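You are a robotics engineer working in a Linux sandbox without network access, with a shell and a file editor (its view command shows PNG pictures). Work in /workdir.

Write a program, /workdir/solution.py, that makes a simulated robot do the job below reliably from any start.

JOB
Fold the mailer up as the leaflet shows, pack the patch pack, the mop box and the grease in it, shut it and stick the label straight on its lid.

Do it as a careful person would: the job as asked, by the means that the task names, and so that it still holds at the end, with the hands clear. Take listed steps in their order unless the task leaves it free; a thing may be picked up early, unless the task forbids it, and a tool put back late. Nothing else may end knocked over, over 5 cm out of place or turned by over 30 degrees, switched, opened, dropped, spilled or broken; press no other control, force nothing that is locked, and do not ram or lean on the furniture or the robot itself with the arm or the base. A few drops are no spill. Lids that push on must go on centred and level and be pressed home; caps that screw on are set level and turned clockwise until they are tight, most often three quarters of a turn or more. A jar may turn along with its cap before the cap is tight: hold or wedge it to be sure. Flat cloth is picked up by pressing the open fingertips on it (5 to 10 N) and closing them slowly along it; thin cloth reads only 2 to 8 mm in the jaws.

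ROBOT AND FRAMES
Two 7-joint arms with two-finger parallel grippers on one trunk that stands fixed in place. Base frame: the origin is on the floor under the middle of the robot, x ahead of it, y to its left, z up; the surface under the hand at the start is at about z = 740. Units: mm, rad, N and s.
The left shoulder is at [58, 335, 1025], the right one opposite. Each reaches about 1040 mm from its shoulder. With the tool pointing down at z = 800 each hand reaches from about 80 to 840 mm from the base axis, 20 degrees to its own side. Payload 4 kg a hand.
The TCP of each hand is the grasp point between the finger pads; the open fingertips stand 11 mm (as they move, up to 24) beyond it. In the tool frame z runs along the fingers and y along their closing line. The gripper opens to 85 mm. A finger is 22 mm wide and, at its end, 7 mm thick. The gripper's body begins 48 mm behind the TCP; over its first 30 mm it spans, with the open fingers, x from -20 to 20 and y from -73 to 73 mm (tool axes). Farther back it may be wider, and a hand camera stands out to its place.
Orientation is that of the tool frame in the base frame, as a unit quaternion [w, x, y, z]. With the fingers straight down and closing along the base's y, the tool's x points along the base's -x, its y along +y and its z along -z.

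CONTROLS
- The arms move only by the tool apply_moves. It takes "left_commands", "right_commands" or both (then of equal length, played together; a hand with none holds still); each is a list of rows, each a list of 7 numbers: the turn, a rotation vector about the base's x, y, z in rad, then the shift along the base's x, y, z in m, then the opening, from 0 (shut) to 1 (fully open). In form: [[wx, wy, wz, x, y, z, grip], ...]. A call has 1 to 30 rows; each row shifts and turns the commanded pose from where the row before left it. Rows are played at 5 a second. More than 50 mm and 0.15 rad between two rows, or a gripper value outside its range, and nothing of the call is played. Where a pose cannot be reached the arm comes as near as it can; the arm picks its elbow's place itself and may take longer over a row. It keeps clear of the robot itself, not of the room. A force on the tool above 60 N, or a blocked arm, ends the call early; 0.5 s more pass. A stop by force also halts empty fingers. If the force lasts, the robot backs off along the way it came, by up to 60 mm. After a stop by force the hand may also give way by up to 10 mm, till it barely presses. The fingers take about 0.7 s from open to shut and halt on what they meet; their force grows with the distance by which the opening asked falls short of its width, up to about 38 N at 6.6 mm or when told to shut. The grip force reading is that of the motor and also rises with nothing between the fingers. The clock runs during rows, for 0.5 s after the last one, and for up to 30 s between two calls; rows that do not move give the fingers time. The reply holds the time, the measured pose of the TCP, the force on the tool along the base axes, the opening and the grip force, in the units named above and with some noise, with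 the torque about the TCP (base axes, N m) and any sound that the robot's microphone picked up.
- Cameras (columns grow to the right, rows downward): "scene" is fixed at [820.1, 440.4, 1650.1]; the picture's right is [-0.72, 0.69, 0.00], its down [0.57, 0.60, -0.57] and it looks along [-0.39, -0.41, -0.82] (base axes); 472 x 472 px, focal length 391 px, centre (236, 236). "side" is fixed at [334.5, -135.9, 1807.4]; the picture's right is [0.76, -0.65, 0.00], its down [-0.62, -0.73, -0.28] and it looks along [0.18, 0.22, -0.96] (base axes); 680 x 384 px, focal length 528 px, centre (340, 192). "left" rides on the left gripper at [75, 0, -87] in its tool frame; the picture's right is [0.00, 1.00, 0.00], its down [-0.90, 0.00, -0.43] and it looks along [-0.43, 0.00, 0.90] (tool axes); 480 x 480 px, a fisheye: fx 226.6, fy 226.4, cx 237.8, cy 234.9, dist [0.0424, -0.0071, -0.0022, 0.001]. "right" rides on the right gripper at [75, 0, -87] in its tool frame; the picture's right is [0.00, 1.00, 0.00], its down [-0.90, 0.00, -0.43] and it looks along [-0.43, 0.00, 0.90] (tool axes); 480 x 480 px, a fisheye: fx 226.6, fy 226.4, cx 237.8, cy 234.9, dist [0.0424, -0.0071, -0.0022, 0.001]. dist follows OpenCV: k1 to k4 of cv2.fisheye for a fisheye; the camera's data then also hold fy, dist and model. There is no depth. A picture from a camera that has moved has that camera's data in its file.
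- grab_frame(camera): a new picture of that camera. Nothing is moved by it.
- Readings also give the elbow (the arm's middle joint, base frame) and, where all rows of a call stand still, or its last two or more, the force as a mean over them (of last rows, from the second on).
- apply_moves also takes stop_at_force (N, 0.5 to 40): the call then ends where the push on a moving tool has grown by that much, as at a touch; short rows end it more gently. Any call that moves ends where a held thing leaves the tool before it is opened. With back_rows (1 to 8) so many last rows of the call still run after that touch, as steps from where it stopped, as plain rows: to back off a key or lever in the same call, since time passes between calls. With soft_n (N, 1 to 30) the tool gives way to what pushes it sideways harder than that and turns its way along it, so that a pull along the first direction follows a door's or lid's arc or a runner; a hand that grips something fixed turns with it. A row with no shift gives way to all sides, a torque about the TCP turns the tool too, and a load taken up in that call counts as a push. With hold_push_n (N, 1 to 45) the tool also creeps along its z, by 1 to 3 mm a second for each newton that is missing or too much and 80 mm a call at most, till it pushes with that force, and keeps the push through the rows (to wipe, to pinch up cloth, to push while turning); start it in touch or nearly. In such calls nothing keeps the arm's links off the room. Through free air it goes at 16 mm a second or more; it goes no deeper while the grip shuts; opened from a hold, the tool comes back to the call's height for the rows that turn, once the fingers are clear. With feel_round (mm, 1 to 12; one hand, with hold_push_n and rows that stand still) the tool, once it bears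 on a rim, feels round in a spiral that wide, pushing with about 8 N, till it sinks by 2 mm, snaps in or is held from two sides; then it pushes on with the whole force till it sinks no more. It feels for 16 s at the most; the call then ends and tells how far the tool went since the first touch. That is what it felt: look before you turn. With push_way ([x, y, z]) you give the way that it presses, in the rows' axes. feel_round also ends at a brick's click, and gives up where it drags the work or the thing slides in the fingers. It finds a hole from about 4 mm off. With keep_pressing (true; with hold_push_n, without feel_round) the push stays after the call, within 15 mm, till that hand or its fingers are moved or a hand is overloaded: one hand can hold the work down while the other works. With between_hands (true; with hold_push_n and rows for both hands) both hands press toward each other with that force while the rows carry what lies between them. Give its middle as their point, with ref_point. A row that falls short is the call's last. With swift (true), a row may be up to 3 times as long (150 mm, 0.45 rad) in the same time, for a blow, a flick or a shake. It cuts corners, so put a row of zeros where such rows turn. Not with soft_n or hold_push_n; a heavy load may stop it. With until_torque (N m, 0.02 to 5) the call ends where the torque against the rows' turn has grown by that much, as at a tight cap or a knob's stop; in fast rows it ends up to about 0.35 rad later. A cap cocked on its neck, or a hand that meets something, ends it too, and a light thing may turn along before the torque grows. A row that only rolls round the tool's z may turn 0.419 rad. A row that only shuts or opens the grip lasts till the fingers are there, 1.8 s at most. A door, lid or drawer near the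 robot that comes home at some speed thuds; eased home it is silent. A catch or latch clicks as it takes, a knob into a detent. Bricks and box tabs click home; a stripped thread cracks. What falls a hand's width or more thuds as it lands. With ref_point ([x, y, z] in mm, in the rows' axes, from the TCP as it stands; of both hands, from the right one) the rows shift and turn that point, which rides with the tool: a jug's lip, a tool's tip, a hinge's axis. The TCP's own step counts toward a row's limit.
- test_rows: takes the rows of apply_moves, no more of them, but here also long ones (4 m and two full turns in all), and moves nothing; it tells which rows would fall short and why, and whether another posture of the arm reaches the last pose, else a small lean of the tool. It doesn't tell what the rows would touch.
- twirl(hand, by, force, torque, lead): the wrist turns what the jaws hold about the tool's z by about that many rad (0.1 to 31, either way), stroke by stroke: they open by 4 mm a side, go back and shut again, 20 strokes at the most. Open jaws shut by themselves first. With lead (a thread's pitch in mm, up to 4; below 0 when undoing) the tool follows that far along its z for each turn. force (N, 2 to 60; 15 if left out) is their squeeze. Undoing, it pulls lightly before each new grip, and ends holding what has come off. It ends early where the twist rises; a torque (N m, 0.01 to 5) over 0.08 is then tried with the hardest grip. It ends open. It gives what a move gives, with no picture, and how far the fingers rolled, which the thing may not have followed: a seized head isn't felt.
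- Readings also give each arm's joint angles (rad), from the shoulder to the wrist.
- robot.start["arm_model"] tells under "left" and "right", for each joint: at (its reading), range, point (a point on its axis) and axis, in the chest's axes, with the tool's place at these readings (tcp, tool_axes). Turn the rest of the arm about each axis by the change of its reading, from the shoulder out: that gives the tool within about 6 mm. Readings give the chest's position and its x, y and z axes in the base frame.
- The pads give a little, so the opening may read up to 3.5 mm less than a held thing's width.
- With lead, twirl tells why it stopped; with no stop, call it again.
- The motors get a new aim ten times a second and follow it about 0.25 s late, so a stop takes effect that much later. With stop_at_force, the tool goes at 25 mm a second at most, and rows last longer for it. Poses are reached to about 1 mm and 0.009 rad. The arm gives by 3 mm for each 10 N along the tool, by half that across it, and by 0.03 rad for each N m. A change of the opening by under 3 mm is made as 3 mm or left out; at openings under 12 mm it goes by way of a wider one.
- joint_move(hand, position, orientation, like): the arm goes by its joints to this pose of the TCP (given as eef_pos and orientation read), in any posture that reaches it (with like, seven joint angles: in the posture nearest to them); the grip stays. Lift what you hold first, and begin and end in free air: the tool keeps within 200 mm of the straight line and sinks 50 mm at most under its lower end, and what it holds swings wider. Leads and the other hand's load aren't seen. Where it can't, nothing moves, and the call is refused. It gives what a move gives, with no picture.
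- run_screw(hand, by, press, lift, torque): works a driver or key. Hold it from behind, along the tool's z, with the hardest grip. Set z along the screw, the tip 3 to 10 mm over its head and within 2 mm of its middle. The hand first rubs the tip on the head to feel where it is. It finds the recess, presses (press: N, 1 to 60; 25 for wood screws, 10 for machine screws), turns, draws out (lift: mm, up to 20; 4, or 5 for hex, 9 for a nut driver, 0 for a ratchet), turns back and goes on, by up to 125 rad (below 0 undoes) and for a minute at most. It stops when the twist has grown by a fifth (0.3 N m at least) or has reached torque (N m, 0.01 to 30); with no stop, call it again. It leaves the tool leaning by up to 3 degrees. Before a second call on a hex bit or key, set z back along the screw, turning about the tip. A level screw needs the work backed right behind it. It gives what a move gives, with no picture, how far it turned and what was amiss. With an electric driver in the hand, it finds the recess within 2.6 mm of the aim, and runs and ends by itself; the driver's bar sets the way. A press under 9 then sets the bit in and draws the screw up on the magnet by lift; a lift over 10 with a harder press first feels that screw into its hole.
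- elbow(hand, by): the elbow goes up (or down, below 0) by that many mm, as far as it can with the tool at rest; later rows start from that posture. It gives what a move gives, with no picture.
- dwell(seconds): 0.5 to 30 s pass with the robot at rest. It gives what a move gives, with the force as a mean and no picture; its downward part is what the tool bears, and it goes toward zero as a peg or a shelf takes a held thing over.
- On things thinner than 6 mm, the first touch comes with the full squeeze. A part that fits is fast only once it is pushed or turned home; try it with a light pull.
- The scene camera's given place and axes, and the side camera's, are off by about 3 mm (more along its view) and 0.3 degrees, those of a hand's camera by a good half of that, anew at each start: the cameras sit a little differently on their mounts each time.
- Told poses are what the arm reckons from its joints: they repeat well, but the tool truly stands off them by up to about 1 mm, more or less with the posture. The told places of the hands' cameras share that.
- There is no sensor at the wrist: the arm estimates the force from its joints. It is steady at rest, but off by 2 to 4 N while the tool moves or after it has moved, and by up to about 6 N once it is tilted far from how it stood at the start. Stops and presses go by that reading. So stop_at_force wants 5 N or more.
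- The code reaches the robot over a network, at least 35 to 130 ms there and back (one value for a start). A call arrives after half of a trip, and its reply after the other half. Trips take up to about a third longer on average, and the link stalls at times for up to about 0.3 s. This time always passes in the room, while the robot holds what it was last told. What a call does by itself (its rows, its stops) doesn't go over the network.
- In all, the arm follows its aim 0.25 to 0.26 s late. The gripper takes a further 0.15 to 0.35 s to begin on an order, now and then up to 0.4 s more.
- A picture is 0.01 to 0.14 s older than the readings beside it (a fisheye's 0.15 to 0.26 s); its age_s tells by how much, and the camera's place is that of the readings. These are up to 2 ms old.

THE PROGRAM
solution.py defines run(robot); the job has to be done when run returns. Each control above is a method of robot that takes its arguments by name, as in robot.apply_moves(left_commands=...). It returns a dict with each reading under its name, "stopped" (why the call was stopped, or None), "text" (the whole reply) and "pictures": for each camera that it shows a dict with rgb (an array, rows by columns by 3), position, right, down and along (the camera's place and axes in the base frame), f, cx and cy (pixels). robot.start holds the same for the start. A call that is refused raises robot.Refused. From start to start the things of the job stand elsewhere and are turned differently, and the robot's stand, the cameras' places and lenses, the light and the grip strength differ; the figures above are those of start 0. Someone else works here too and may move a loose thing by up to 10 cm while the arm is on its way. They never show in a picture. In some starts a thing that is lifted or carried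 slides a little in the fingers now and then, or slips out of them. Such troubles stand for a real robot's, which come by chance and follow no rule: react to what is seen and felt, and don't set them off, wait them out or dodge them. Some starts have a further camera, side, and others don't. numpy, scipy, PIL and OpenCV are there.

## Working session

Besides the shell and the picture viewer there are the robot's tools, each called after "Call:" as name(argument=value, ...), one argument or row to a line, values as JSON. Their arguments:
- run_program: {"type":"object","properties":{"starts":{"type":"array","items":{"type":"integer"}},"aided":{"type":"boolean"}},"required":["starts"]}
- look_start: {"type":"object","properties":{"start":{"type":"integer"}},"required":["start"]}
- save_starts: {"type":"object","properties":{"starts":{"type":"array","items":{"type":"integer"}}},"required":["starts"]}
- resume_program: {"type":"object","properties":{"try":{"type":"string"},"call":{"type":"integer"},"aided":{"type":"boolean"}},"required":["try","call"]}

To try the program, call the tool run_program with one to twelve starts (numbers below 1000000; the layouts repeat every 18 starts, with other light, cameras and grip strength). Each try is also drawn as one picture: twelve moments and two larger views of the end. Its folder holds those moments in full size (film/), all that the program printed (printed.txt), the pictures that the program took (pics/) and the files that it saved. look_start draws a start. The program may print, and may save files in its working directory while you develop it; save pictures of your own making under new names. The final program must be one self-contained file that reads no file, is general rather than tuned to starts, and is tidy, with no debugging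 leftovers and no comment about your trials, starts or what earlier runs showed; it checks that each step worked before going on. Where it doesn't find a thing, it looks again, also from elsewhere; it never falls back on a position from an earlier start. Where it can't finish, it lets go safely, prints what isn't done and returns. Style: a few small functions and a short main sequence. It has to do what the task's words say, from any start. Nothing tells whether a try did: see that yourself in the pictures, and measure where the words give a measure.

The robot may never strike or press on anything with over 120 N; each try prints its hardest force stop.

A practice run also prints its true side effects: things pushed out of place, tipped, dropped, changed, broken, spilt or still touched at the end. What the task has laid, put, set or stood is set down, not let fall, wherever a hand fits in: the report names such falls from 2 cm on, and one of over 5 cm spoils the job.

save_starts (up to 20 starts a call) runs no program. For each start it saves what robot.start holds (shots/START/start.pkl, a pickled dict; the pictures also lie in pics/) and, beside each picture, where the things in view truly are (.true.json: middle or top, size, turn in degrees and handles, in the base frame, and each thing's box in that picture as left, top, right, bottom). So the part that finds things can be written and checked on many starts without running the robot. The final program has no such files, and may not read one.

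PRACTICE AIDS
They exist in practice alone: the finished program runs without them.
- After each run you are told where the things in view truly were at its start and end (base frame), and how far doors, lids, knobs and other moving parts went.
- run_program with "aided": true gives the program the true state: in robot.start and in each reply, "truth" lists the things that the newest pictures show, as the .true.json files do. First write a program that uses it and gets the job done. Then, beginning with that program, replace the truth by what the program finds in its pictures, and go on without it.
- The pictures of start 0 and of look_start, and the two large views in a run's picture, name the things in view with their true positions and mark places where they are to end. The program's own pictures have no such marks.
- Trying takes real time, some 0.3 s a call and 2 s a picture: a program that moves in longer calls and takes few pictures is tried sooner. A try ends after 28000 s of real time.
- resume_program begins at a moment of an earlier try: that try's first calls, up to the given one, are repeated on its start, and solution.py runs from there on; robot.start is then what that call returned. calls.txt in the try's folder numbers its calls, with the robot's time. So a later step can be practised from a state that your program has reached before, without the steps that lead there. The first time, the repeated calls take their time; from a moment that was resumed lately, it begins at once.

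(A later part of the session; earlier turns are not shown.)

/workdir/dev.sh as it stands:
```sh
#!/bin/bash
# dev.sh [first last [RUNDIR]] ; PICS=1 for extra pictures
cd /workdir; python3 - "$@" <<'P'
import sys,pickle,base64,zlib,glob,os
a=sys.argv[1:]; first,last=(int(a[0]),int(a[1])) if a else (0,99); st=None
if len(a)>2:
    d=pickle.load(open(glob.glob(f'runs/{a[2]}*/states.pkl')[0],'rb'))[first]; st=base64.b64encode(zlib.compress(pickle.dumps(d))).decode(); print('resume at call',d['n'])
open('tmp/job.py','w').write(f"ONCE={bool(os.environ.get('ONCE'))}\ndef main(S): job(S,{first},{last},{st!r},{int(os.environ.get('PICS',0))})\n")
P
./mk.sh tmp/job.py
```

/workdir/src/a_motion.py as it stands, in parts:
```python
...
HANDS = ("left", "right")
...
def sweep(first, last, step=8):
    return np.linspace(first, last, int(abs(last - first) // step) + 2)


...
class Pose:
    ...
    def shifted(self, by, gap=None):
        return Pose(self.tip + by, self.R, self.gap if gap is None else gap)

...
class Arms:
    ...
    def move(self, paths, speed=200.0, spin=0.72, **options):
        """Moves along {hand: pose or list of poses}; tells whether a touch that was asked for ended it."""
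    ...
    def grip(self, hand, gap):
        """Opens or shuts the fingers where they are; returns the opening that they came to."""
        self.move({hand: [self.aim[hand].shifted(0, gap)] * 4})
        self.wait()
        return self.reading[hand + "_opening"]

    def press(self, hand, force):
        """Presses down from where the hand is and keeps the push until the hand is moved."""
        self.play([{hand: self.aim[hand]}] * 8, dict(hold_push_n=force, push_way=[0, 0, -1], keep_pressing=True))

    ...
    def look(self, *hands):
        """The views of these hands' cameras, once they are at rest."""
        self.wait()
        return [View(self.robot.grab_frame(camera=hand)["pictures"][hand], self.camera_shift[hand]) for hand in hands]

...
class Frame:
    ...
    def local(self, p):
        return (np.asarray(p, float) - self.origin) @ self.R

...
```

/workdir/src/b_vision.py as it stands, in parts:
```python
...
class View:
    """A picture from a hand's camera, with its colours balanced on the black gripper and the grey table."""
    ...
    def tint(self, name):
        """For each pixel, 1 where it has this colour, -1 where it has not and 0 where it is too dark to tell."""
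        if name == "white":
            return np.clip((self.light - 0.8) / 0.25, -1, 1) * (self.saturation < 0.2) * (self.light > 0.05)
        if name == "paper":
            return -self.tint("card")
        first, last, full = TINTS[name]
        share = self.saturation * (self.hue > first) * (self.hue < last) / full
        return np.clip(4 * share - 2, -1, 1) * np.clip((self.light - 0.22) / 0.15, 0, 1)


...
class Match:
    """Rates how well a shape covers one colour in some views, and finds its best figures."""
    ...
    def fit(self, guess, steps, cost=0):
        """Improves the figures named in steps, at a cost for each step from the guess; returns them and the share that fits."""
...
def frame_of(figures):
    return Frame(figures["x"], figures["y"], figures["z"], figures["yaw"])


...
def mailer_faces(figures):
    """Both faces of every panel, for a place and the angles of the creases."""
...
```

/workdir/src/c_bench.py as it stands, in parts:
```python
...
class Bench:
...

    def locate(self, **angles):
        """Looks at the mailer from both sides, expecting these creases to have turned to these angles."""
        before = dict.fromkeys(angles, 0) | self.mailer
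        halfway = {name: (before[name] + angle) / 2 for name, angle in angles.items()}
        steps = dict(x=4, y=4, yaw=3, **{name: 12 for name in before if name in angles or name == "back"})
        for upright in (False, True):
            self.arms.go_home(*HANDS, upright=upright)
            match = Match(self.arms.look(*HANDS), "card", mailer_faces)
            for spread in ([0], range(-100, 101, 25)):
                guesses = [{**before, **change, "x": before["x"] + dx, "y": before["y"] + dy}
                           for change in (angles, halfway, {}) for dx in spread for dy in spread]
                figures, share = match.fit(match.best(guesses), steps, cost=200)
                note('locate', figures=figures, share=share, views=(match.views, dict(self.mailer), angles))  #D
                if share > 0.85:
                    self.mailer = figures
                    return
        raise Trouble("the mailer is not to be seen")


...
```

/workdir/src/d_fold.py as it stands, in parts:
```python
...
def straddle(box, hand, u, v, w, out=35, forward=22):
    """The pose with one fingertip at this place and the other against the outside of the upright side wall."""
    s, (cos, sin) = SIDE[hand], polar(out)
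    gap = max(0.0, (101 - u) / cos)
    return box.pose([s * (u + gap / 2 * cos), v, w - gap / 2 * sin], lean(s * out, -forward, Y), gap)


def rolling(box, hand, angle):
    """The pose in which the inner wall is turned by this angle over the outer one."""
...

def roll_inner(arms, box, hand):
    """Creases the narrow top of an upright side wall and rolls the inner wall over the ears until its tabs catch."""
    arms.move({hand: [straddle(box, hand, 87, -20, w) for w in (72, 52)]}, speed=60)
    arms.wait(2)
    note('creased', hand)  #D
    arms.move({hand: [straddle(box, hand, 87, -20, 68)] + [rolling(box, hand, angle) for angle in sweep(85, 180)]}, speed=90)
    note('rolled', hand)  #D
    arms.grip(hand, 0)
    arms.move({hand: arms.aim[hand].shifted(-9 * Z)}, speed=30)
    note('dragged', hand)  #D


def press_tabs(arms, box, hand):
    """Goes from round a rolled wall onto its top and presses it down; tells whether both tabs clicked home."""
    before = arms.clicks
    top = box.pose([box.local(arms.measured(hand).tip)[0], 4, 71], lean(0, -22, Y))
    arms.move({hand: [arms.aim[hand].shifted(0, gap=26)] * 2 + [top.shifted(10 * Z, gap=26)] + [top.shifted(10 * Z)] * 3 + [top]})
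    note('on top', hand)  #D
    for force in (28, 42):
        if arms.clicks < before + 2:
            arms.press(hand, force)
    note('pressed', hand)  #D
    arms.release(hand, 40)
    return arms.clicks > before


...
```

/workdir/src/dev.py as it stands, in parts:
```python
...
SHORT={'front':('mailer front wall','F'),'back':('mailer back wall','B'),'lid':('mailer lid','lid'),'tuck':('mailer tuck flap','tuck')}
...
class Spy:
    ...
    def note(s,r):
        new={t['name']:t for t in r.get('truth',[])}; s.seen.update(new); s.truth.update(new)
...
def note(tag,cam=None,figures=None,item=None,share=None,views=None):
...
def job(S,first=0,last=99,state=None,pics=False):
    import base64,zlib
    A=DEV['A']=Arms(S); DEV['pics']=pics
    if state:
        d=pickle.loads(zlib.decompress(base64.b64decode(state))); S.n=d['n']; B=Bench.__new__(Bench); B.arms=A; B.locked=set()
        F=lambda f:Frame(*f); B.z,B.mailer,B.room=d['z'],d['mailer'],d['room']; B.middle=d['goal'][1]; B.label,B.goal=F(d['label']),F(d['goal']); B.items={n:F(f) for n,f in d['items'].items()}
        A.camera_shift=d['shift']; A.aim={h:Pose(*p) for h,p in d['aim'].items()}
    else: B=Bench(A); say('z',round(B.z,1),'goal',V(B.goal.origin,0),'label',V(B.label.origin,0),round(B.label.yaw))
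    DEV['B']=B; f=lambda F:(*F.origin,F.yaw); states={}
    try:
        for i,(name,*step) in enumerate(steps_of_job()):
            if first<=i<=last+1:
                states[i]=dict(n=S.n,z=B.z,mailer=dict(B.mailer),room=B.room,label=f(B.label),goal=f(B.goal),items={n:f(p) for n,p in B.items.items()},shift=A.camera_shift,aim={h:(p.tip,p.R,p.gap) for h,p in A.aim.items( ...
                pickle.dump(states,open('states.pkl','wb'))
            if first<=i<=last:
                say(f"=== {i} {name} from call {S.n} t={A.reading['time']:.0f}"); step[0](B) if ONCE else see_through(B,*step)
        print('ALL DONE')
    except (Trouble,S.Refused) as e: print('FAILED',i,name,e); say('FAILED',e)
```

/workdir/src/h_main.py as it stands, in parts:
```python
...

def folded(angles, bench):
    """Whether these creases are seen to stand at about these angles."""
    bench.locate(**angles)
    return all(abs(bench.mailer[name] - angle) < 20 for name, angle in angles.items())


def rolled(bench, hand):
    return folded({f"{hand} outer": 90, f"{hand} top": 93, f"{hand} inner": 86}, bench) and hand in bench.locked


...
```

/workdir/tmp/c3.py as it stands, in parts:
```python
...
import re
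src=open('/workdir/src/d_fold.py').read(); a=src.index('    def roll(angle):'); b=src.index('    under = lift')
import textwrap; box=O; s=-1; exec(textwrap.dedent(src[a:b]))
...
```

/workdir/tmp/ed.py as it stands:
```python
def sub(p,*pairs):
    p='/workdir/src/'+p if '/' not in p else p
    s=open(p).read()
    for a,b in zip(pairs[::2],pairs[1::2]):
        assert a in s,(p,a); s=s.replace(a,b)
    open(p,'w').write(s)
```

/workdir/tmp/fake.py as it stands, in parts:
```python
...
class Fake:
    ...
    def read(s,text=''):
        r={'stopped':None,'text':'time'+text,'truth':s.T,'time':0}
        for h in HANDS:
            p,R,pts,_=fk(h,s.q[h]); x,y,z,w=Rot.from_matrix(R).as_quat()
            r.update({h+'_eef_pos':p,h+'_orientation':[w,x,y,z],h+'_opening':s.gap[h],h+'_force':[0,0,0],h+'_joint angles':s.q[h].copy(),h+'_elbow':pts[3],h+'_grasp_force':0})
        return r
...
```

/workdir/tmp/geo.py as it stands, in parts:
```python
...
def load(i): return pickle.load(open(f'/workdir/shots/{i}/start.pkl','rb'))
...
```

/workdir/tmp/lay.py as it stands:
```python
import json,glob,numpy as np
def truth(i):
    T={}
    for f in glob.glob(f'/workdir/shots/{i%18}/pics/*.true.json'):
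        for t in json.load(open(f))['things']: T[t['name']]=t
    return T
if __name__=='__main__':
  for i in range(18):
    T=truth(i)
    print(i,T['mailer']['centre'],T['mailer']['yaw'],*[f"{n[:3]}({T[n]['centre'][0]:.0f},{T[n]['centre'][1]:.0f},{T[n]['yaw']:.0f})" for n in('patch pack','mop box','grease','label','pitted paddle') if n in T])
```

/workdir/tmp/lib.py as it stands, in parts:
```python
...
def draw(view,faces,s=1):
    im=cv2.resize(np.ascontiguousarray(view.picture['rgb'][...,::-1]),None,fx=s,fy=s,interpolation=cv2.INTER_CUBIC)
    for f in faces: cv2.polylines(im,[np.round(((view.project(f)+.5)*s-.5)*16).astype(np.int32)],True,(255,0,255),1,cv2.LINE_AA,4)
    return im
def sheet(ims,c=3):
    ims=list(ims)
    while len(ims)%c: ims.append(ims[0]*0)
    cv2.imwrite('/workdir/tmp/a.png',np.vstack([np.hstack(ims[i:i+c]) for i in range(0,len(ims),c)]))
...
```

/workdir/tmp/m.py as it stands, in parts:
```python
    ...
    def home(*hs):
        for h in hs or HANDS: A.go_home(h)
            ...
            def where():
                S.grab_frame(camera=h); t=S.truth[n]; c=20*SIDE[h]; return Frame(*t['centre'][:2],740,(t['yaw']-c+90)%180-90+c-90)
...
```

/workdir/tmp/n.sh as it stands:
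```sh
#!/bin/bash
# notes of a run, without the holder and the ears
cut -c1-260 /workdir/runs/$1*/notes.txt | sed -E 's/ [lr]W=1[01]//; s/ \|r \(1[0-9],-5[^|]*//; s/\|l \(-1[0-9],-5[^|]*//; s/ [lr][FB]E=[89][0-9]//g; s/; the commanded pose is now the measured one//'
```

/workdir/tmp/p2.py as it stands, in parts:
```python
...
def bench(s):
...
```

```bash
cd /workdir && tmp/n.sh 046 | sed -E 's/ [lr]O=(89|90) [lr]T=9[345] [lr]I=8[567]/ ok/g'
```

```text
=== 5 roll the left wall from call 136 t=317
[139] wall gripped: M(-1.0,0.7,1.1) 0 t0 | F=87 B=84
[141] carried: M(-2.0,0.0,1.1) 0 t0 | F=87 B=84
[146] raised: M(0.0,5.0,0.1) -1 t0 | F=86 lO=90 lT=61 lI=11 |l (-82,-26,63) d(0,-1,0) f(-3,-1,1) g45.5
[148] creased: M(0.0,5.0,0.1) -1 t0 | F=86 lO=90 lT=90 lI=36 |l (-93,-20,52) d(1,0,5) f(-4,-1,8) g17.9
[150] rolled: M(-2.0,4.0,1.1) 0 t0 | F=86 lO=90 lT=70 lI=106 |l (-94,-11,19) d(1,-1,-2) f(1,-2,-1) g12.9
[154] dragged: M(-2.0,4.0,0.1) -1 t0 | F=86 lO=90 lT=71 lI=110 |l (-96,-10,19) d(-0,-0,7) f(-3,-6,12) g9.7
[156] on top: M(-2.0,3.0,0.1) 0 t0 | F=86 lO=90 lT=72 lI=107 |l (-95,5,72) d(1,1,1) f(-0,2,-1) g0.0
   [157] heard: click, click
[158] pressed: M(-2.0,3.0,0.1) 0 t0 | F=86 ok |l (-94,5,63) d(2,1,-8) f(-1,-9,27) g0.0
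[170] locate: q0.91 (550,65) -88.5 F=82 B=88 lFE=103 ok rFE=103 || M(-1.6,4.7,0.1) -2 t0 | ok
=== 6 roll the right wall from call 170 t=378
[173] wall gripped: M(-1.7,0.7,1.1) 0 t0 | F=87 B=88 ok 
[175] carried: M(-2.0,0.0,1.1) 0 t0 | F=87 B=88 ok 
[180] raised: M(-4.0,3.0,1.1) 1 t0 | F=87 ok rO=90 rT=56 rI=11 |r (82,-26,64) d(-1,-1,2) f(-1,-2,1) g45.5
[182] creased: M(-4.0,3.0,0.1) 1 t0 | F=87 ok rO=88 rT=99 rI=9 |r (93,-19,53) d(-1,1,6) f(1,-2,8) g17.7
   [184] heard: click, click
[184] rolled: M(-1.0,3.0,2.1) 1 t1 | F=88 ok rO=90 rT=81 rI=99 |r (94,-11,22) d(-2,-1,1) f(-3,-4,-3) g12.9
[188] dragged: M(-1.0,2.0,0.1) 0 t0 | F=87 ok rO=90 rT=81 rI=99 |r (95,-10,20) d(-1,0,9) f(2,-3,13) g9.7
[190] on top: M(-1.0,2.0,2.1) 0 t2 | F=89 lT=93 lI=87 rO=90 rT=82 rI=98 |r (95,4,72) d(0,-0,1) f(-1,-1,-0) g0.0
[193] pressed: M(-1.0,2.0,0.1) 0 t0 | F=87 lT=93 lI=87 ok |r (93,6,63) d(-2,2,-8) f(6,-13,43) g0.0
[205] locate: q0.86 (547,66) -88.7 F=82 B=89 lFE=103 ok rFE=103 rO=93 rT=93 rI=86 || M(-1.2,6.6,0.1) -1 t0 | F=89 ok
[208] wall gripped: M(-2.3,-0.4,2.1) -0 t2 | F=89 B=90 lO=90 lT=92 lI=87 rI=86 
[210] carried: M(-2.0,-1.0,2.1) 0 t2 | F=89 B=90 lO=90 lT=92 lI=87 rI=86 
[213] raised: M(-1.0,0.0,3.1) 0 t2 | F=89 lO=90 lT=92 lI=87 rO=90 rT=92 rI=87 |r (80,-24,55) d(-0,-1,-1) f(1,-2,-2) g49.9
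[215] creased: M(-1.0,0.0,2.1) 0 t2 | F=89 lO=90 lT=92 lI=87 rO=90 rT=92 rI=87 |r (93,-21,48) d(-1,-1,1) f(-1,-1,1) g17.9
[217] rolled: M(-2.0,1.0,3.1) 1 t3 | F=90 lO=90 lT=92 lI=87 rO=90 rT=91 rI=88 |r (94,-10,21) d(-2,0,0) f(-1,0,-1) g10.8
[221] dragged: M(-1.0,2.0,1.1) 1 t0 | F=87 lO=90 lT=92 lI=87 rO=90 rT=92 rI=89 |r (95,-10,18) d(-1,0,6) f(-0,-5,11) g9.7
[223] on top: M(-1.0,2.0,2.1) 0 t2 | F=89 lT=92 lI=87 rO=90 rT=90 rI=89 |r (95,4,71) d(0,0,-0) f(-0,-0,-1) g0.0
[226] pressed: M(-1.0,2.0,0.1) 1 t0 | F=87 lT=92 lI=87 ok |r (93,6,63) d(-1,2,-8) f(7,-13,42) g0.0
[238] locate: q0.88 (550,65) -88.5 F=82 B=90 lFE=103 ok rFE=103 rO=93 rT=93 rI=86 || M(-0.6,4.5,0.1) -2 t0 | F=89 lO=90 lT=92 lI=87
[241] wall gripped: M(-1.7,-0.5,2.1) 0 t2 | F=89 B=90 lO=90 lT=92 lI=87 rI=86 
[243] carried: M(-2.0,-1.0,3.1) 0 t2 | F=89 B=90 lO=90 lT=92 lI=87 rI=86 
[246] raised: M(-1.0,0.0,2.1) 0 t2 | F=89 lO=90 lT=92 lI=87 ok |r (80,-24,56) d(-0,-0,0) f(0,0,-3) g49.9
[248] creased: M(-1.0,0.0,2.1) 0 t2 | F=89 lO=90 lT=92 lI=87 ok |r (94,-20,48) d(-0,0,1) f(-1,0,2) g17.7
[250] rolled: M(-2.0,0.0,3.1) 0 t2 | F=89 lO=90 lT=92 lI=87 rO=90 rT=92 rI=89 |r (94,-10,21) d(-1,-0,0) f(-3,-3,-2) g11.3
[254] dragged: M(-1.0,1.0,1.1) 0 t0 | F=88 lO=90 lT=92 lI=87 rO=90 rT=92 rI=89 |r (95,-10,19) d(-0,0,8) f(-2,-4,10) g9.7
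[256] on top: M(-1.0,1.0,2.1) 0 t2 | F=89 lT=92 lI=87 rO=90 rT=91 rI=88 |r (95,4,72) d(0,-0,1) f(-1,-2,0) g0.0
[259] pressed: M(-1.0,1.0,0.1) 0 t0 | F=87 lT=92 lI=87 ok |r (94,6,63) d(-1,2,-8) f(5,-13,41) g0.0
[271] locate: q0.89 (550,65) -88.8 F=82 B=90 lFE=103 ok rFE=103 rO=93 rT=93 rI=86 || M(-1.5,3.8,0.1) -1 t0 | F=89 lO=90 lT=92 lI=87
FAILED it was not seen to work
```

```bash
cd /workdir && cat tmp/v8.py; cat tmp/lib.py; python3 - <<'P'
import pickle,glob
for f in sorted(glob.glob('runs/04[3-6]*/locs.pkl')+glob.glob('runs/038*/locs.pkl')):
    for L in pickle.load(open(f,'rb')):
        t=L['truth']; print(f[5:16],L['n'],list(L['angles'])[:1],' '.join(f"{''.join(w[0] for w in n.split()[1:])}={t[n]['now']:.0f}{'' if n in L['seen'] else '?'}" for n in sorted(t) if 'now' in t[n] and abs(t[n]['now'])>1.5))
P
```

```text
from lib import *
exec(open('../src/dev.py').read().split('LOG=')[0])
NOM=[{"floor": 19, "front": 80, "back": 19},{"floor":0,"front":80,"back":78},{"right front ear":88,"right back ear":85},{"left front ear":88,"left back ear":85},{"left outer":90,"left top":93,"left inner":86}]
for s in(25,21,29):
    d=f'../runs/038_start{s}'; sh=pickle.load(open(d+'/states.pkl','rb'))[0]['shift']; notes=open(d+'/notes.txt').read().split('\n'); P=hand_pics(d)
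    locs=[]; step=0
    for l in notes:
        if l.startswith('==='): step=int(l.split()[1])
        if 'locate' in l: locs.append((step,l))
    P=P[-2*len(locs):]
    for k,(step,l) in enumerate(locs):
        Vs=[View(loadpic(f),sh[h]) for f,h in zip(P[2*k:],HANDS)]
        x,y,yaw=map(float,re.search(r'\((.*?),(.*?)\) (\S+)',l).groups()); m=re.search(r'M\((.*?),(.*?),.*?\) (\S+)',l)
        if not m or step==1: continue
        T=Frame(x,y,740,yaw).point([float(m[1]),float(m[2]),0])
        g=dict(x=T[0]+2,y=T[1]+1,z=740,yaw=yaw+float(m[3]))
        for n in NOM[:step]: g.update(n)
        steps=dict(x=4,y=4,yaw=3,**{n:12 for n in {*NOM[step-1],*LOOSE} if g.get(n)})
        o=f'{s} {step} '
        for cost in(120,400):
            f,q=Match(Vs,'card',mailer_faces).fit(g,steps,cost); o+=f" | q{q:.2f} {frame_of(f).local(T)[:2]} "+' '.join(f"{SHORT[n][1]}={f[n]:.0f}" for n in PANELS if n in steps)
        print(o)
import sys,glob,time,pickle; sys.path.insert(0,'/workdir/tmp')
from geo import loadpic
from lay import truth
G={}; exec(''.join(open(f).read() for f in sorted(glob.glob('/workdir/src/[a-z]_*.py'))),G); globals().update({k:v for k,v in G.items() if not k.startswith('__')})
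np.set_printoptions(precision=1,suppress=True,linewidth=200)
def vw(d,*ns): return [View(loadpic(glob.glob(f'/workdir/runs/{d}*/pics/{n}*.png')[0]),np.zeros(3)) for n in ns]
def draw(view,faces,s=1):
    im=cv2.resize(np.ascontiguousarray(view.picture['rgb'][...,::-1]),None,fx=s,fy=s,interpolation=cv2.INTER_CUBIC)
    for f in faces: cv2.polylines(im,[np.round(((view.project(f)+.5)*s-.5)*16).astype(np.int32)],True,(255,0,255),1,cv2.LINE_AA,4)
    return im
def sheet(ims,c=3):
    ims=list(ims)
    while len(ims)%c: ims.append(ims[0]*0)
    cv2.imwrite('/workdir/tmp/a.png',np.vstack([np.hstack(ims[i:i+c]) for i in range(0,len(ims),c)]))
def hand_pics(d): return [f for f in sorted(glob.glob(d+'/pics/*.png')) if f[-9:] in('_left.png','right.png')]
def survey(s):
    d=glob.glob(f'/workdir/runs/03[67]_start{s}')[0]; V=[View(loadpic(f),np.zeros(3)) for f in hand_pics(d)]
    return V[:2]+V[4:]+V[2:4] if '036' in d else V
043_start29 174 ['left outer'] lbe=86 lfe=87 liw=69 llw=11 low=43 lwt=36 rfe=88?
043_start29 203 ['left outer'] bw=84? fw=79? lbe=86 lfe=87 liw=70 llw=11 low=52 lwt=35 rbe=86? rfe=88?
043_start29 232 ['left outer'] bw=84? fw=79? lbe=86 lfe=86 liw=71 llw=11 low=52 lwt=34 rbe=86? rfe=88?
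043_start29 261 ['left outer'] bw=84? fw=79? lbe=86 lfe=87 liw=71 llw=11 low=42 lwt=33 rbe=86? rfe=88?
044_start29 167 ['left outer'] bw=84? fw=87 lbe=90 lfe=90 liw=108 llw=11 low=90 lwt=70 rbe=86? rfe=88?
044_start29 198 ['right outer'] bw=85? fw=79? lbe=86 lfe=86 liw=64 llw=11 low=51 lwt=46 rbe=106? rfe=88? riw=47 row=40? rwt=59?
044_start29 227 ['right outer'] bw=82? fw=79? lbe=86 lfe=86 liw=64 llw=11 low=49 lwt=46 rbe=92? rfe=88? riw=61? row=90? rwt=52
044_start29 256 ['right outer'] bw=85? fw=79? lbe=86 lfe=86 liw=64 llw=11 low=47 lwt=46 rbe=118? rfe=87? riw=71? row=66? rwt=48
046_start29 170 ['left outer'] bw=88? fw=87? lbe=90 lfe=90 liw=87 llw=11 low=90 lwt=93 rbe=86? rfe=88?
046_start29 205 ['right outer'] bw=89? fw=89 lbe=90 lfe=90 liw=87 llw=11 low=90 lwt=93 rbe=90? rfe=90? riw=86? row=90? rwt=94?
046_start29 238 ['right outer'] bw=90? fw=89 lbe=90 lfe=90 liw=87 llw=11 low=90 lwt=92 rbe=90? rfe=90? riw=86? row=90? rwt=94?
046_start29 271 ['right outer'] bw=90? fw=89 lbe=90 lfe=90 liw=87 llw=11 low=90 lwt=92 rbe=90? rfe=90? riw=86? row=90? rwt=94?
```

```bash
cd /workdir && python3 - <<'P'
import sys; sys.path.insert(0,'tmp')
from ed import sub
sub('src/b_vision.py',
"""        if name == "paper":
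            return -self.tint("card")
""","""        if name == "paper":
            return -self.tint("card")
        if name == "mailer":
            card = self.tint("card")
            return np.where(ndimage.binary_fill_holes(card > 0), np.maximum(card, 0), card)
""")
sub('src/c_bench.py','Match(self.arms.look(*HANDS), "card", mailer_faces)','Match(self.arms.look(*HANDS), "mailer", mailer_faces)')
P
cat > tmp/v9.py <<'P'
from lib import *
exec(open('../src/dev.py').read().split('LOG=')[0])
ims=[]
for L in pickle.load(open(glob.glob('../runs/046*/locs.pkl')[0],'rb')):
    Vs=[View(p,L['shift'][h]) for p,h in zip(L['pics'],HANDS)]; t=L['truth']; m=t['mailer']
    g=dict(x=m['centre'][0],y=m['centre'][1],z=740.,yaw=m['yaw']); g.update({n:t[f]['now'] for n,(f,k) in SHORT.items() if f in t})
    o=f"{L['n']} zprior {L['prior']['z']:.1f}"
    for free in([],['back'],['back','left wing','lid'],['back','front']):
        f,q=Match(Vs,'mailer',mailer_faces).fit(g,dict(x=4,y=4,yaw=3,**{n:12 for n in free}),200); o+=f" | q{q:.2f} {frame_of(f).local(m['centre'])[:2]} {m['yaw']-f['yaw']:.1f} "+' '.join(f"{SHORT[n][1]}={f[n]:.0f}" for n in free)
    print(o); ims+=[draw(v,mailer_faces(g)[::2],1.5)[60:560,60:660] for v in Vs]
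sheet(ims[:4],2)
P
cd tmp && python3 v9.py
```

```text
170 zprior 740.9 | q0.96 [-1.   1.5] 0.0  | q0.97 [-1.2  0.3] -0.2 B=89 | q0.98 [-1.2  0.3] -0.2 B=89 lW=11 lid=1 | q0.97 [-1.5  3. ] -0.7 B=88 F=92
205 zprior 740.9 | q0.96 [-0.7  1.6] -0.3  | q0.97 [-0.7  1.1] -0.5 B=90 | q0.97 [-0.7  0.8] -0.2 B=89 lW=11 lid=1 | q0.97 [-1.   2.2] -0.4 B=89 F=91
238 zprior 740.9 | q0.96 [-0.  2.] -0.5  | q0.97 [-0.1  1.6] -0.7 B=90 | q0.98 [-0.1  0.4] -0.7 B=90 lW=11 lid=1 | q0.97 [-0.   2.6] -0.7 B=90 F=91
271 zprior 740.9 | q0.95 [-0.6  2. ] -0.4  | q0.97 [-0.7  1.8] -0.4 B=90 | q0.97 [-0.6  1. ] -0.2 B=90 lW=11 lid=1 | q0.97 [-0.5  2.8] -0.6 B=90 F=91
```

View /workdir/tmp/a.png

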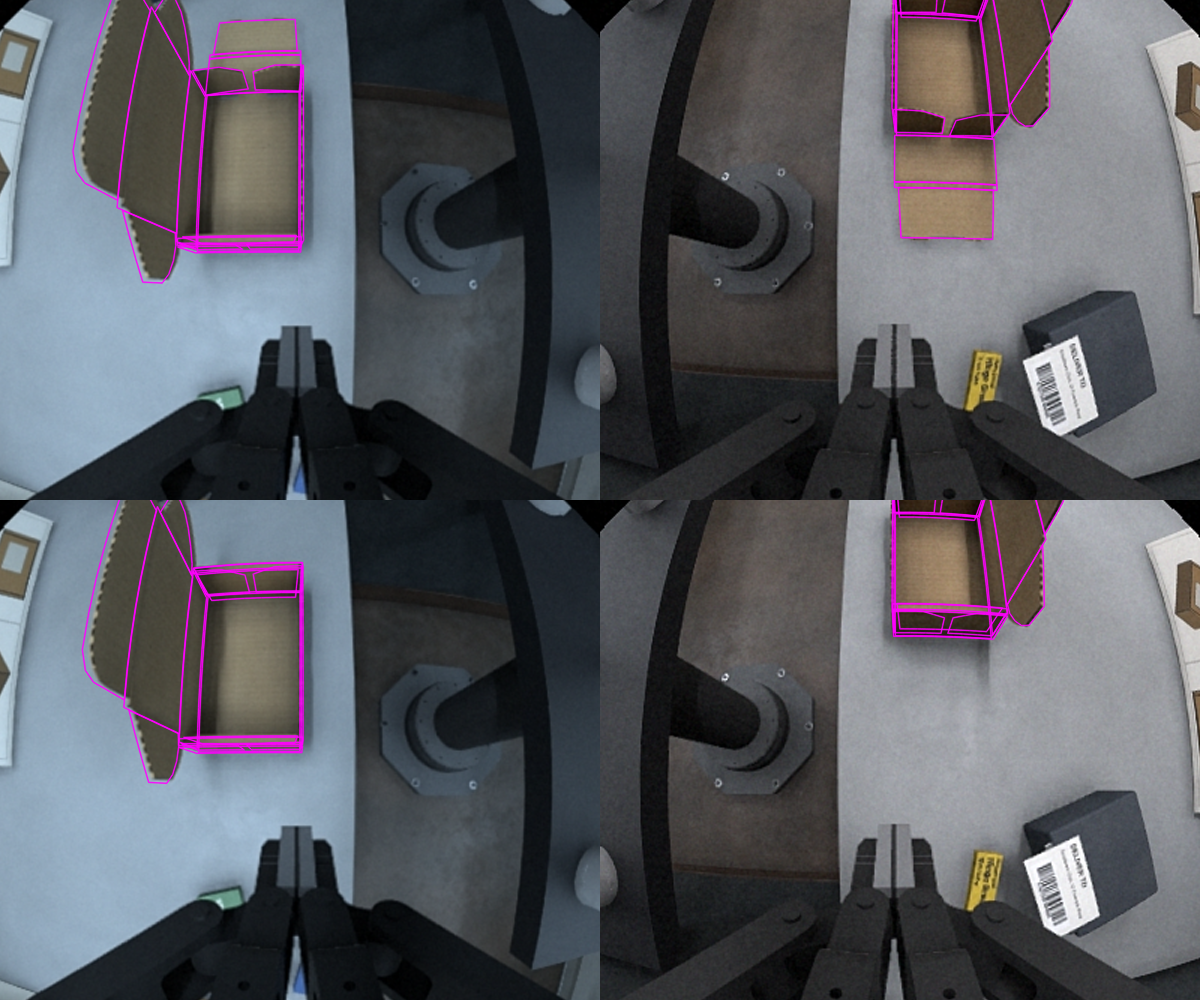

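```bash
cd /workdir && python3 - <<'P'
import sys; sys.path.insert(0,'tmp')
from ed import sub
sub('src/c_bench.py',
'''    def locate(self, **angles):
        """Looks at the mailer from both sides, expecting these creases to have turned to these angles."""
''','''    def locate(self, angles={}, implied={}):
        """Looks at the mailer from both sides, expecting some creases to have turned to these angles and others with them."""
''',"for change in (angles, halfway, {})","for change in (angles | implied, halfway, {})")
sub('src/h_main.py',
'''def folded(angles, bench):
    """Whether these creases are seen to stand at about these angles."""
    bench.locate(**angles)''','''def folded(angles, bench, implied={}):
    """Whether these creases are seen to stand at about these angles."""
    bench.locate(angles, implied)''',
'''    return folded({f"{hand} outer": 90, f"{hand} top": 93, f"{hand} inner": 86}, bench) and hand in bench.locked''',
'''    """Whether a side wall is seen to stand and its tabs were heard to click home."""
    squared = {"front": 88, "back": 89, f"{hand} front ear": 90, f"{hand} back ear": 90}
    return folded({f"{hand} outer": 90, f"{hand} top": 93, f"{hand} inner": 86}, bench, squared) and hand in bench.locked''')
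sub('src/d_fold.py',
"straddle(box, hand, 87, -20, w) for w in (72, 52)","straddle(box, hand, 88, -20, w) for w in (72, 51)",
"""    arms.move({hand: [straddle(box, hand, 87, -20, 68)] + [rolling(box, hand, angle) for angle in sweep(85, 180)]}, speed=90)
    note('rolled', hand)  #D
    arms.grip(hand, 0)
""","""    arms.move({hand: [straddle(box, hand, 88, -20, 68)] + [rolling(box, hand, angle) for angle in sweep(85, 172)]}, speed=90)
    note('rolled', hand)  #D
    arms.move({hand: [rolling(box, hand, 180).shifted(-sink * Z, gap=9.8) for sink in (0, 7)]}, speed=8)
    note('closed', hand)  #D
    arms.grip(hand, 0)
""",
"arms.aim[hand].shifted(-9 * Z)}, speed=30)","arms.aim[hand].shifted(-5 * Z)}, speed=30)",
'''def press_tabs(arms, box, hand):
    """Goes from round a rolled wall onto its top and presses it down; tells whether both tabs clicked home."""
    before = arms.clicks
''','''def press_tabs(arms, box, hand):
    """Goes from round a rolled wall onto its top and presses it down, harder if its tabs are not heard to click."""
''',
"""    for force in (28, 42):
        if arms.clicks < before + 2:
            arms.press(hand, force)
""","""    arms.press(hand, 28)
    if arms.clicks < 2:
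        arms.press(hand, 42)
""",
"""    return arms.clicks > before
""","",
"""        roll_inner(arms, box, hand)
        if press_tabs(arms, box, hand):
""","""        arms.clicks = 0
        roll_inner(arms, box, hand)
        press_tabs(arms, box, hand)
        if arms.clicks:
""")
sub('src/dev.py',"B.locked=set()\n","B.locked=set(); d['mailer'].update({k:88 for k in d['mailer'] if 'ear' in k and d['mailer'][k]>95})\n")
P
PICS=1 ./dev.sh 5 99 038_start29
```

```text
resume at call 136
```

Call:
resume_program(
  try="038_start29",
  call=136,
  aided=true,
)

```text
start 29: the program ran to its end; ended at 1692 s after 600 calls; force stops 0; side effects: none; picture: runs/047_start29/film.png
truly, at the start (base frame, mm): mailer middle [521.0, 54.0, 741.0], turned -86.0 degrees; patch pack middle [576.0, 365.0, 749.0], turned -75.0 degrees; mailer inside top [525.0, 55.0, 743.0], turned -86.0 degrees; mop box middle [473.0, 408.0, 748.0], turned 77.0 degrees; grease middle [593.0, -319.0, 750.0], turned -99.0 degrees; label middle [660.0, -305.0, 816.0], turned -69.0 degrees; mailer right inner wall middle [533.0, -137.0, 741.0], turned to 0.0 degrees (shut 90.0, open 0.0); mailer right wall top middle [531.0, -105.0, 741.0], turned to 0.0 degrees (shut 90.0, open 0.0); mailer right outer wall middle [529.0, -73.0, 741.0], turned to -0.0 degrees (shut 90.0, open 0.0); mailer right front ear middle [445.0, -71.0, 741.0], turned to -0.0 degrees (shut 90.0, open 0.0); label feeder middle [709.0, -286.0, 777.0], turned -69.0 degrees; mailer right back ear middle [613.0, -60.0, 741.0], turned to 0.0 degrees (shut 90.0, open 0.0); mailer left front ear middle [429.0, 168.0, 741.0], turned to -0.0 degrees (shut 90.0, open 0.0); mailer left outer wall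 middle [513.0, 182.0, 741.0], turned to -0.0 degrees (shut 90.0, open 0.0); mailer left wall top middle [511.0, 214.0, 741.0], turned to 0.0 degrees (shut 90.0, open 0.0); mailer left inner wall middle [509.0, 246.0, 741.0], turned to 0.0 degrees (shut 90.0, open 0.0)
truly, at the end (base frame, mm): mailer middle [554.0, 66.0, 741.0], turned -90.0 degrees; patch pack middle [554.0, 127.0, 752.0], turned 177.0 degrees; mailer inside top [558.0, 66.0, 743.0], turned -90.0 degrees; mop box middle [473.0, 408.0, 748.0], turned 77.0 degrees; grease middle [593.0, -319.0, 750.0], turned -99.0 degrees; label middle [660.0, -305.0, 816.0], turned -69.0 degrees; mailer left lid wing middle [607.0, 174.0, 855.0], turned to 10.9 degrees (shut 90.0, open 0.0); mailer tuck flap middle [611.0, 66.0, 935.0], turned to 0.0 degrees (shut 90.0, open 0.0); mailer left wall top middle [553.0, 162.0, 800.0], turned to 89.3 degrees (shut 90.0, open 0.0); mailer left front ear middle [521.0, 161.0, 770.0], turned to 89.5 degrees (shut 90.0, open 0.0); mailer left outer wall middle [553.0, 165.0, 771.0], turned to 89.5 degrees (shut 90.0, open 0.0); mailer left inner wall middle [553.0, 158.0, 771.0], turned to 90.0 degrees (shut 90.0, open 0.0); mailer lid middle [611.0, 66.0, 854.0], turned to 0.4 degrees (shut 90.0, open 0.0); mailer left back ear middle [585.0, 162.0, 769.0], turned to 89.5 degrees (shut 90.0, open 0.0); mailer right lid wing middle [611.0, -42.0, 855.0], turned to 0.1 degrees (shut 90.0, open 0.0); mailer front wall middle [497.0, 66.0, 770.0], turned to 89.1 degrees (shut 90.0, open 0.0)
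truly, parts that move: mailer right inner wall turns from 90 (shut) to 0 (open) degrees: 0 at the start, 0 to 99.5 on the way, 86.4 at the end; mailer right wall top turns from 90 (shut) to 0 (open) degrees: 0 at the start, 0 to 98.8 on the way, 92.9 at the end; mailer right outer wall turns from 90 (shut) to 0 (open) degrees: -0 at the start, -0 to 90.4 on the way, 89.5 at the end; mailer right front ear turns from 90 (shut) to 0 (open) degrees: -0 at the start, -0 to 90.1 on the way, 89.5 at the end; mailer right back ear turns from 90 (shut) to 0 (open) degrees: 0 at the start, 0 to 90 on the way, 89.5 at the end; mailer left front ear turns from 90 (shut) to 0 (open) degrees: -0 at the start, -0 to 90 on the way, 89.5 at the end; mailer left outer wall turns from 90 (shut) to 0 (open) degrees: -0 at the start, -0 to 90.4 on the way, 89.5 at the end; mailer left wall top turns from 90 (shut) to 0 (open) degrees: 0 at the start, 0 to 89.9 on the way, 89.3 at the end
Interrupted: the mop box does not stay where it is
Interrupted: the mop box does not stay where it is
Interrupted: the mop box does not stay where it is
Interrupted: the mop box does not stay where it is
Interrupted: the mop box does not stay where it is
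FAILED 8 pack the mop box it was not seen to work
```

```bash
cd /workdir && cat > tmp/n.sh <<'E'
#!/bin/bash
# notes of a run, without the holder and the ears
cut -c1-300 /workdir/runs/$1*/notes.txt | sed -E 's/ [lr]W=1[01]//; s/ \|r \(1[0-9],-5[^|]*//; s/\|l \(-1[0-9],-5[^|]*//; s/ [lr][FB]E=[89][0-9]//g; s/; the commanded pose is now the measured one//; s/ ([lr])O=(89|90) [lr]T=9[2345] [lr]I=8[567]/ \1ok/g' | grep -v -e "wall gripped" -e "carried:"
E
tmp/n.sh 047
```

```text
=== 5 roll the left wall from call 136 t=317
[146] raised: M(1.0,5.0,0.1) -1 t0 | F=87 lO=90 lT=59 lI=12 |l (-82,-26,64) d(0,-1,1) f(-4,-2,2) g45.5
[148] creased: M(1.0,5.0,0.1) -1 t0 | F=86 lO=90 lT=88 lI=51 |l (-93,-20,51) d(2,0,5) f(-4,-0,8) g17.7
[150] rolled: M(-1.0,4.0,1.1) -1 t0 | F=87 lO=89 lT=75 lI=96 |l (-92,-11,19) d(1,-1,-1) f(-1,-2,-2) g16.3
[152] closed: M(-2.0,4.0,0.1) -1 t0 | F=86 lO=90 lT=76 lI=104 |l (-95,-9,18) d(0,1,4) f(0,-2,5) g9.7
[156] dragged: M(-2.0,4.0,0.1) -1 t0 | F=86 lO=90 lT=77 lI=104 |l (-95,-9,17) d(0,1,9) f(-2,-5,14) g9.7
[158] on top: M(-2.0,3.0,0.1) 0 t0 | F=87 lO=90 lT=76 lI=103 |l (-96,4,71) d(-1,-0,0) f(0,0,-1) g0.0
   [159] heard: click, click
[160] pressed: M(-2.0,3.0,0.1) 0 t0 | F=87 lO=90 lT=90 lI=90 |l (-94,4,64) d(1,0,-7) f(-1,-7,28) g0.0
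[172] locate: q0.97 (554,65) -89.2 F=88 B=89 lok || M(-0.8,1.1,0.1) -1 t0 | lO=90 lT=89 lI=90
=== 6 roll the right wall from call 172 t=380
[182] raised: M(-3.0,2.0,1.1) 1 t0 | F=87 lO=90 lT=89 lI=90 rO=90 rT=57 rI=11 |r (82,-25,64) d(-1,-0,2) f(1,-2,1) g45.5
[184] creased: M(-3.0,2.0,0.1) 1 t0 | F=87 lO=90 lT=89 lI=90 rO=90 rT=99 rI=9 |r (93,-20,54) d(-2,0,7) f(0,-3,10) g16.3
[186] rolled: M(-1.0,2.0,1.1) 1 t1 | F=88 lO=90 lT=89 lI=90 rO=89 rT=76 rI=94 |r (91,-11,20) d(-1,-1,1) f(-4,-2,-1) g17.2
   [187] heard: click, click
[188] closed: M(-1.0,3.0,1.1) 1 t1 | F=87 lO=90 lT=89 lI=90 rO=90 rT=81 rI=100 |r (95,-9,17) d(-1,1,3) f(1,-1,5) g9.7
[192] dragged: M(-1.0,2.0,1.1) 0 t0 | F=87 lO=90 lT=89 lI=90 rO=90 rT=81 rI=100 |r (95,-9,15) d(-1,1,7) f(3,-3,12) g9.7
[194] on top: M(-1.0,2.0,3.1) 0 t2 | F=89 lT=89 lI=90 rO=90 rT=81 rI=98 |r (95,4,72) d(-0,0,1) f(2,-1,0) g0.0
[196] pressed: M(-1.0,2.0,0.1) 0 t0 | F=87 lT=89 lI=90 rok |r (93,6,63) d(-2,2,-8) f(4,-9,28) g0.0
[208] locate: q0.94 (550,66) -88.7 F=88 B=90 lok rO=92 rT=93 rI=86 || M(-0.4,3.9,0.1) -1 t0 | F=89 lO=90 lT=89 lI=90
=== 7 pack the patch pack from call 208 t=443
[213] over 110: q0.82 patch pack (576,365) -75 true(-0.4,0.4,8.1) 0 t0 |l (-285,34,114) d(0,-0,0) f(-2,1,-0) g74.1
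[216] over 26: q0.74 patch pack (576,365) -75 true(-0.5,0.2,8.1) 0 t0 |l (-289,34,31) d(-0,-0,1) f(-2,-1,-1) g74.1
[226] set down: patch pack (553,90) -179 true(0.6,-0.5,8.3) 1 t0 |l (-24,-7,7) d(0,-0,1) f(-1,1,-0) g55.9
[236] locate: q0.93 (550,66) -88.9 F=88 B=90 lok rO=92 rT=93 rI=86 || M(-0.4,3.6,0.1) -1 t0 | F=89 lO=90 lT=89 lI=90
[239] packed: patch pack (555,125) -5 true(-1.1,1.5,11.1) 2 t0
=== 8 pack the mop box from call 239 t=493
[244] over 110: q0.53 mop box (474,409) -103 true(0.9,-0.9,7.1) -0 t0 |l (-332,-72,114) d(-0,0,0) f(0,1,1) g64.4
[247] over 26: q0.45 mop box (474,409) -103 true(1.3,-0.8,7.1) 0 t0 |l (-335,-72,30) d(0,0,0) f(-0,0,-1) g64.4
[260] over 110: q0.52 mop box (474,409) -103 true(1.6,-1.1,7.1) 0 t0 |l (-331,-73,114) d(0,-1,-0) f(-1,-0,-0) g64.4
[263] over 26: q0.45 mop box (474,409) -103 true(1.0,-1.1,7.1) 0 t0 |l (-335,-71,30) d(0,0,-0) f(-2,-1,-1) g64.4
[276] over 110: q0.52 mop box (474,409) -103 true(1.5,-0.8,7.1) 0 t0 |l (-332,-73,114) d(-0,0,-0) f(-0,0,0) g64.4
[279] over 26: q0.45 mop box (474,409) -103 true(1.4,-0.9,7.1) 0 t0 |l (-335,-72,30) d(0,-0,-0) f(-1,-0,0) g64.4
[292] over 110: q0.51 mop box (475,409) -103 true(1.2,-1.3,7.1) 0 t0 |l (-331,-73,114) d(0,-0,-0) f(-1,2,-2) g64.4
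[295] over 26: q0.46 mop box (474,409) -103 true(1.0,-0.6,7.1) 0 t0 |l (-335,-72,30) d(-0,-0,0) f(-1,0,0) g64.4
[308] over 110: q0.49 mop box (474,409) -103 true(0.8,-0.9,7.1) -0 t0 |l (-331,-73,114) d(-0,-0,-0) f(-1,0,-0) g64.4
[321] over 110: q0.47 mop box (474,409) -103 true(1.3,-1.2,7.1) 0 t0 |l (-332,-72,114) d(-1,-0,0) f(-2,1,1) g64.4
[333] locate: q0.94 (551,65) -88.9 F=88 B=90 lok rO=92 rT=93 rI=86 || M(-0.8,3.0,0.1) -1 t0 | F=89 lO=90 lT=89 lI=90
[336] packed: mop box (475,407) 77 true(0.7,2.4,7.1) -0 t0
[341] over 110: q0.52 mop box (475,409) -103 true(1.3,-1.2,7.1) 0 t0 |l (-334,-72,114) d(-0,-0,0) f(0,0,1) g64.4
[344] over 26: q0.46 mop box (474,409) -103 true(1.4,-0.8,7.1) -0 t0 |l (-336,-73,30) d(-0,-0,-0) f(-0,-1,0) g64.4
[357] over 110: q0.53 mop box (474,409) -103 true(1.5,-1.0,7.1) -0 t0 |l (-331,-73,114) d(0,1,0) f(-1,1,0) g64.4
[360] over 26: q0.45 mop box (474,409) -103 true(1.5,-1.0,7.1) 0 t0 |l (-336,-72,30) d(-0,0,0) f(-1,2,-1) g64.4
[373] over 110: q0.52 mop box (474,409) -103 true(1.1,-0.9,7.1) -0 t0 |l (-333,-74,114) d(-0,-0,0) f(-1,0,1) g64.4
[376] over 26: q0.47 mop box (474,409) -102 true(1.0,-0.5,7.1) -1 t0 |l (-336,-72,30) d(-0,0,0) f(-1,1,1) g64.4
[389] over 110: q0.53 mop box (474,409) -103 true(1.0,-1.2,7.1) -0 t0 |l (-332,-73,114) d(-1,-0,0) f(-1,-0,0) g64.4
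[392] over 26: q0.45 mop box (474,409) -104 true(1.0,-1.0,7.1) 1 t0 |l (-336,-72,30) d(-1,0,0) f(-2,1,0) g64.4
[405] over 110: q0.50 mop box (474,409) -103 true(1.1,-1.1,7.1) 0 t0 |l (-332,-73,114) d(-0,-0,0) f(-2,1,-0) g64.4
[418] over 110: q0.49 mop box (474,409) -103 true(1.0,-1.2,7.1) 0 t0 |l (-331,-72,114) d(-0,0,0) f(-1,1,1) g64.4
[430] locate: q0.95 (551,65) -88.6 F=88 B=90 lok rO=92 rT=93 rI=86 || M(-0.8,2.6,0.1) -1 t0 | F=89 lO=90 lT=89 lI=90
[433] packed: mop box (475,405) 77 true(2.2,2.7,7.1) 0 t0
[438] over 110: q0.52 mop box (474,409) -103 true(1.2,-1.0,7.1) 0 t0 |l (-332,-71,115) d(0,0,1) f(-1,1,0) g64.4
[441] over 26: q0.46 mop box (474,408) -103 true(0.4,-0.8,7.1) -0 t0 |l (-336,-72,30) d(-0,0,0) f(-2,-0,-0) g64.4
[454] over 110: q0.50 mop box (474,409) -103 true(1.5,-0.9,7.1) 0 t0 |l (-331,-72,115) d(-0,-0,1) f(-1,1,1) g64.4
[457] over 26: q0.45 mop box (474,409) -103 true(1.0,-1.0,7.1) 0 t0 |l (-337,-71,30) d(-0,0,0) f(-0,1,0) g64.4
[470] over 110: q0.50 mop box (474,409) -103 true(1.3,-1.2,7.1) 0 t0 |l (-333,-72,114) d(-1,0,0) f(-1,2,1) g64.4
[483] over 110: q0.51 mop box (474,409) -103 true(1.4,-1.0,7.1) 0 t0 |l (-331,-72,114) d(0,0,-0) f(-2,1,0) g64.4
[486] over 26: q0.45 mop box (474,409) -103 true(1.4,-1.0,7.1) 0 t0 |l (-336,-72,30) d(-0,-0,0) f(-1,1,0) g64.4
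[499] over 110: q0.50 mop box (474,407) -103 true(-0.9,-1.0,7.1) 0 t0 |l (-333,-72,114) d(-0,0,0) f(-2,1,0) g64.4
[512] over 110: q0.51 mop box (474,409) -103 true(1.4,-1.1,7.1) -0 t0 |l (-332,-72,114) d(-1,0,-0) f(-3,1,0) g64.4
[515] over 26: q0.45 mop box (474,409) -103 true(1.4,-1.1,7.1) -0 t0 |l (-336,-71,30) d(-0,0,0) f(-1,1,1) g64.4
[527] locate: q0.95 (552,65) -88.8 F=88 B=90 lok rO=92 rT=93 rI=86 || M(-0.6,2.0,0.1) -1 t0 | F=89 lO=90 lT=89 lI=90
[530] packed: mop box (476,405) 77 true(1.9,3.3,7.1) 0 t0
[535] over 110: q0.50 mop box (474,407) -103 true(-1.0,-0.7,7.1) -0 t0 |l (-332,-71,115) d(-0,0,1) f(-2,-0,-0) g64.4
[538] over 26: q0.45 mop box (474,409) -103 true(1.2,-0.2,7.1) -0 t0 |l (-334,-74,31) d(-0,0,1) f(-1,1,1) g64.4
[551] over 110: q0.54 mop box (474,408) -103 true(0.6,-0.7,7.1) -0 t0 |l (-332,-73,115) d(-0,-0,1) f(-1,1,0) g64.4
[554] over 26: q0.45 mop box (474,409) -103 true(1.1,-1.0,7.1) 0 t0 |l (-335,-74,31) d(-0,0,1) f(-1,2,0) g64.4
[567] over 110: q0.53 mop box (474,409) -103 true(1.0,-1.1,7.1) -0 t0 |l (-333,-74,114) d(0,-0,-0) f(-0,1,-1) g64.4
[570] over 26: q0.46 mop box (474,408) -103 true(0.7,-1.2,7.1) 0 t0 |l (-335,-73,30) d(0,0,-0) f(-1,1,1) g64.4
[583] over 110: q0.54 mop box (474,409) -103 true(1.2,-0.8,7.1) -0 t0 |l (-332,-74,114) d(-0,0,0) f(-1,-1,0) g64.4
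[586] over 26: q0.46 mop box (474,409) -103 true(0.9,-0.9,7.1) 0 t0 |l (-336,-73,30) d(-1,0,-0) f(-1,2,-0) g64.4
[599] over 110: q0.51 mop box (475,409) -103 true(1.7,-1.5,7.1) 0 t0 |l (-332,-74,114) d(-0,0,-0) f(-1,2,1) g64.4
[602] over 26: q0.45 mop box (474,409) -103 true(1.3,-1.2,7.1) 0 t0 |l (-336,-72,30) d(-0,0,-0) f(-1,0,0) g64.4
[615] over 110: q0.50 mop box (474,408) -103 true(0.6,-0.8,7.1) -0 t0 |l (-331,-73,114) d(-0,1,-0) f(-2,1,1) g64.4
[618] over 26: q0.46 mop box (474,408) -104 true(0.7,-1.1,7.1) 1 t0 |l (-335,-73,30) d(-0,1,-0) f(0,-0,0) g64.4
[630] locate: q0.95 (552,66) -88.7 F=88 B=90 lok rO=92 rT=93 rI=86 || M(-0.3,1.9,0.1) -1 t0 | F=89 lO=90 lT=89 lI=90
[633] packed: mop box (475,405) 77 true(2.7,2.6,7.1) -0 t0
[638] over 110: q0.53 mop box (474,409) -103 true(1.2,-0.8,7.1) -0 t0 |l (-331,-72,114) d(-0,0,0) f(-1,1,1) g64.4
[641] over 26: q0.46 mop box (474,409) -103 true(1.2,-0.8,7.1) -0 t0 |l (-336,-73,30) d(-1,0,0) f(-1,-0,-1) g64.4
[654] over 110: q0.51 mop box (474,407) -103 true(-0.3,-0.9,7.1) 0 t0 |l (-333,-74,114) d(-1,0,0) f(-1,1,-0) g64.4
[657] over 26: q0.47 mop box (474,409) -104 true(1.0,-1.0,7.1) 1 t0 |l (-334,-73,31) d(-0,0,1) f(-1,0,0) g64.4
[670] over 110: q0.51 mop box (475,409) -104 true(1.4,-1.4,7.1) 1 t0 |l (-331,-74,114) d(0,1,0) f(-2,1,0) g64.4
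[673] over 26: q0.45 mop box (474,409) -103 true(0.9,-0.6,7.1) -0 t0 |l (-336,-72,30) d(-0,0,0) f(-2,-0,-1) g64.4
[686] over 110: q0.52 mop box (474,409) -103 true(1.2,-1.0,7.1) -0 t0 |l (-332,-73,114) d(-0,0,0) f(-1,1,1) g64.4
[689] over 26: q0.45 mop box (474,409) -103 true(1.1,-0.9,7.1) 0 t0 |l (-335,-72,30) d(-0,1,0) f(-2,-1,2) g64.4
[702] over 110: q0.52 mop box (474,409) -104 true(1.4,-1.0,7.1) 1 t0 |l (-332,-74,115) d(-0,0,1) f(-1,1,-0) g64.4
[705] over 26: q0.46 mop box (475,409) -103 true(1.3,-1.3,7.1) 0 t0 |l (-335,-73,30) d(0,-0,0) f(-2,1,1) g64.4
[718] over 110: q0.53 mop box (474,408) -103 true(0.6,-1.1,7.1) -0 t0 |l (-332,-73,114) d(-0,0,0) f(0,1,0) g64.4
[721] over 26: q0.46 mop box (474,409) -103 true(1.4,-0.9,7.1) 0 t0 |l (-335,-73,30) d(0,0,0) f(-1,-2,1) g64.4
[733] locate: q0.95 (552,65) -89.1 F=88 B=90 lok rO=92 rT=93 rI=86 || M(-0.8,1.8,0.1) -1 t0 | F=89 lO=90 lT=89 lI=90
[736] packed: mop box (476,405) 78 true(2.4,3.3,7.1) -1 t0
FAILED it was not seen to work
```

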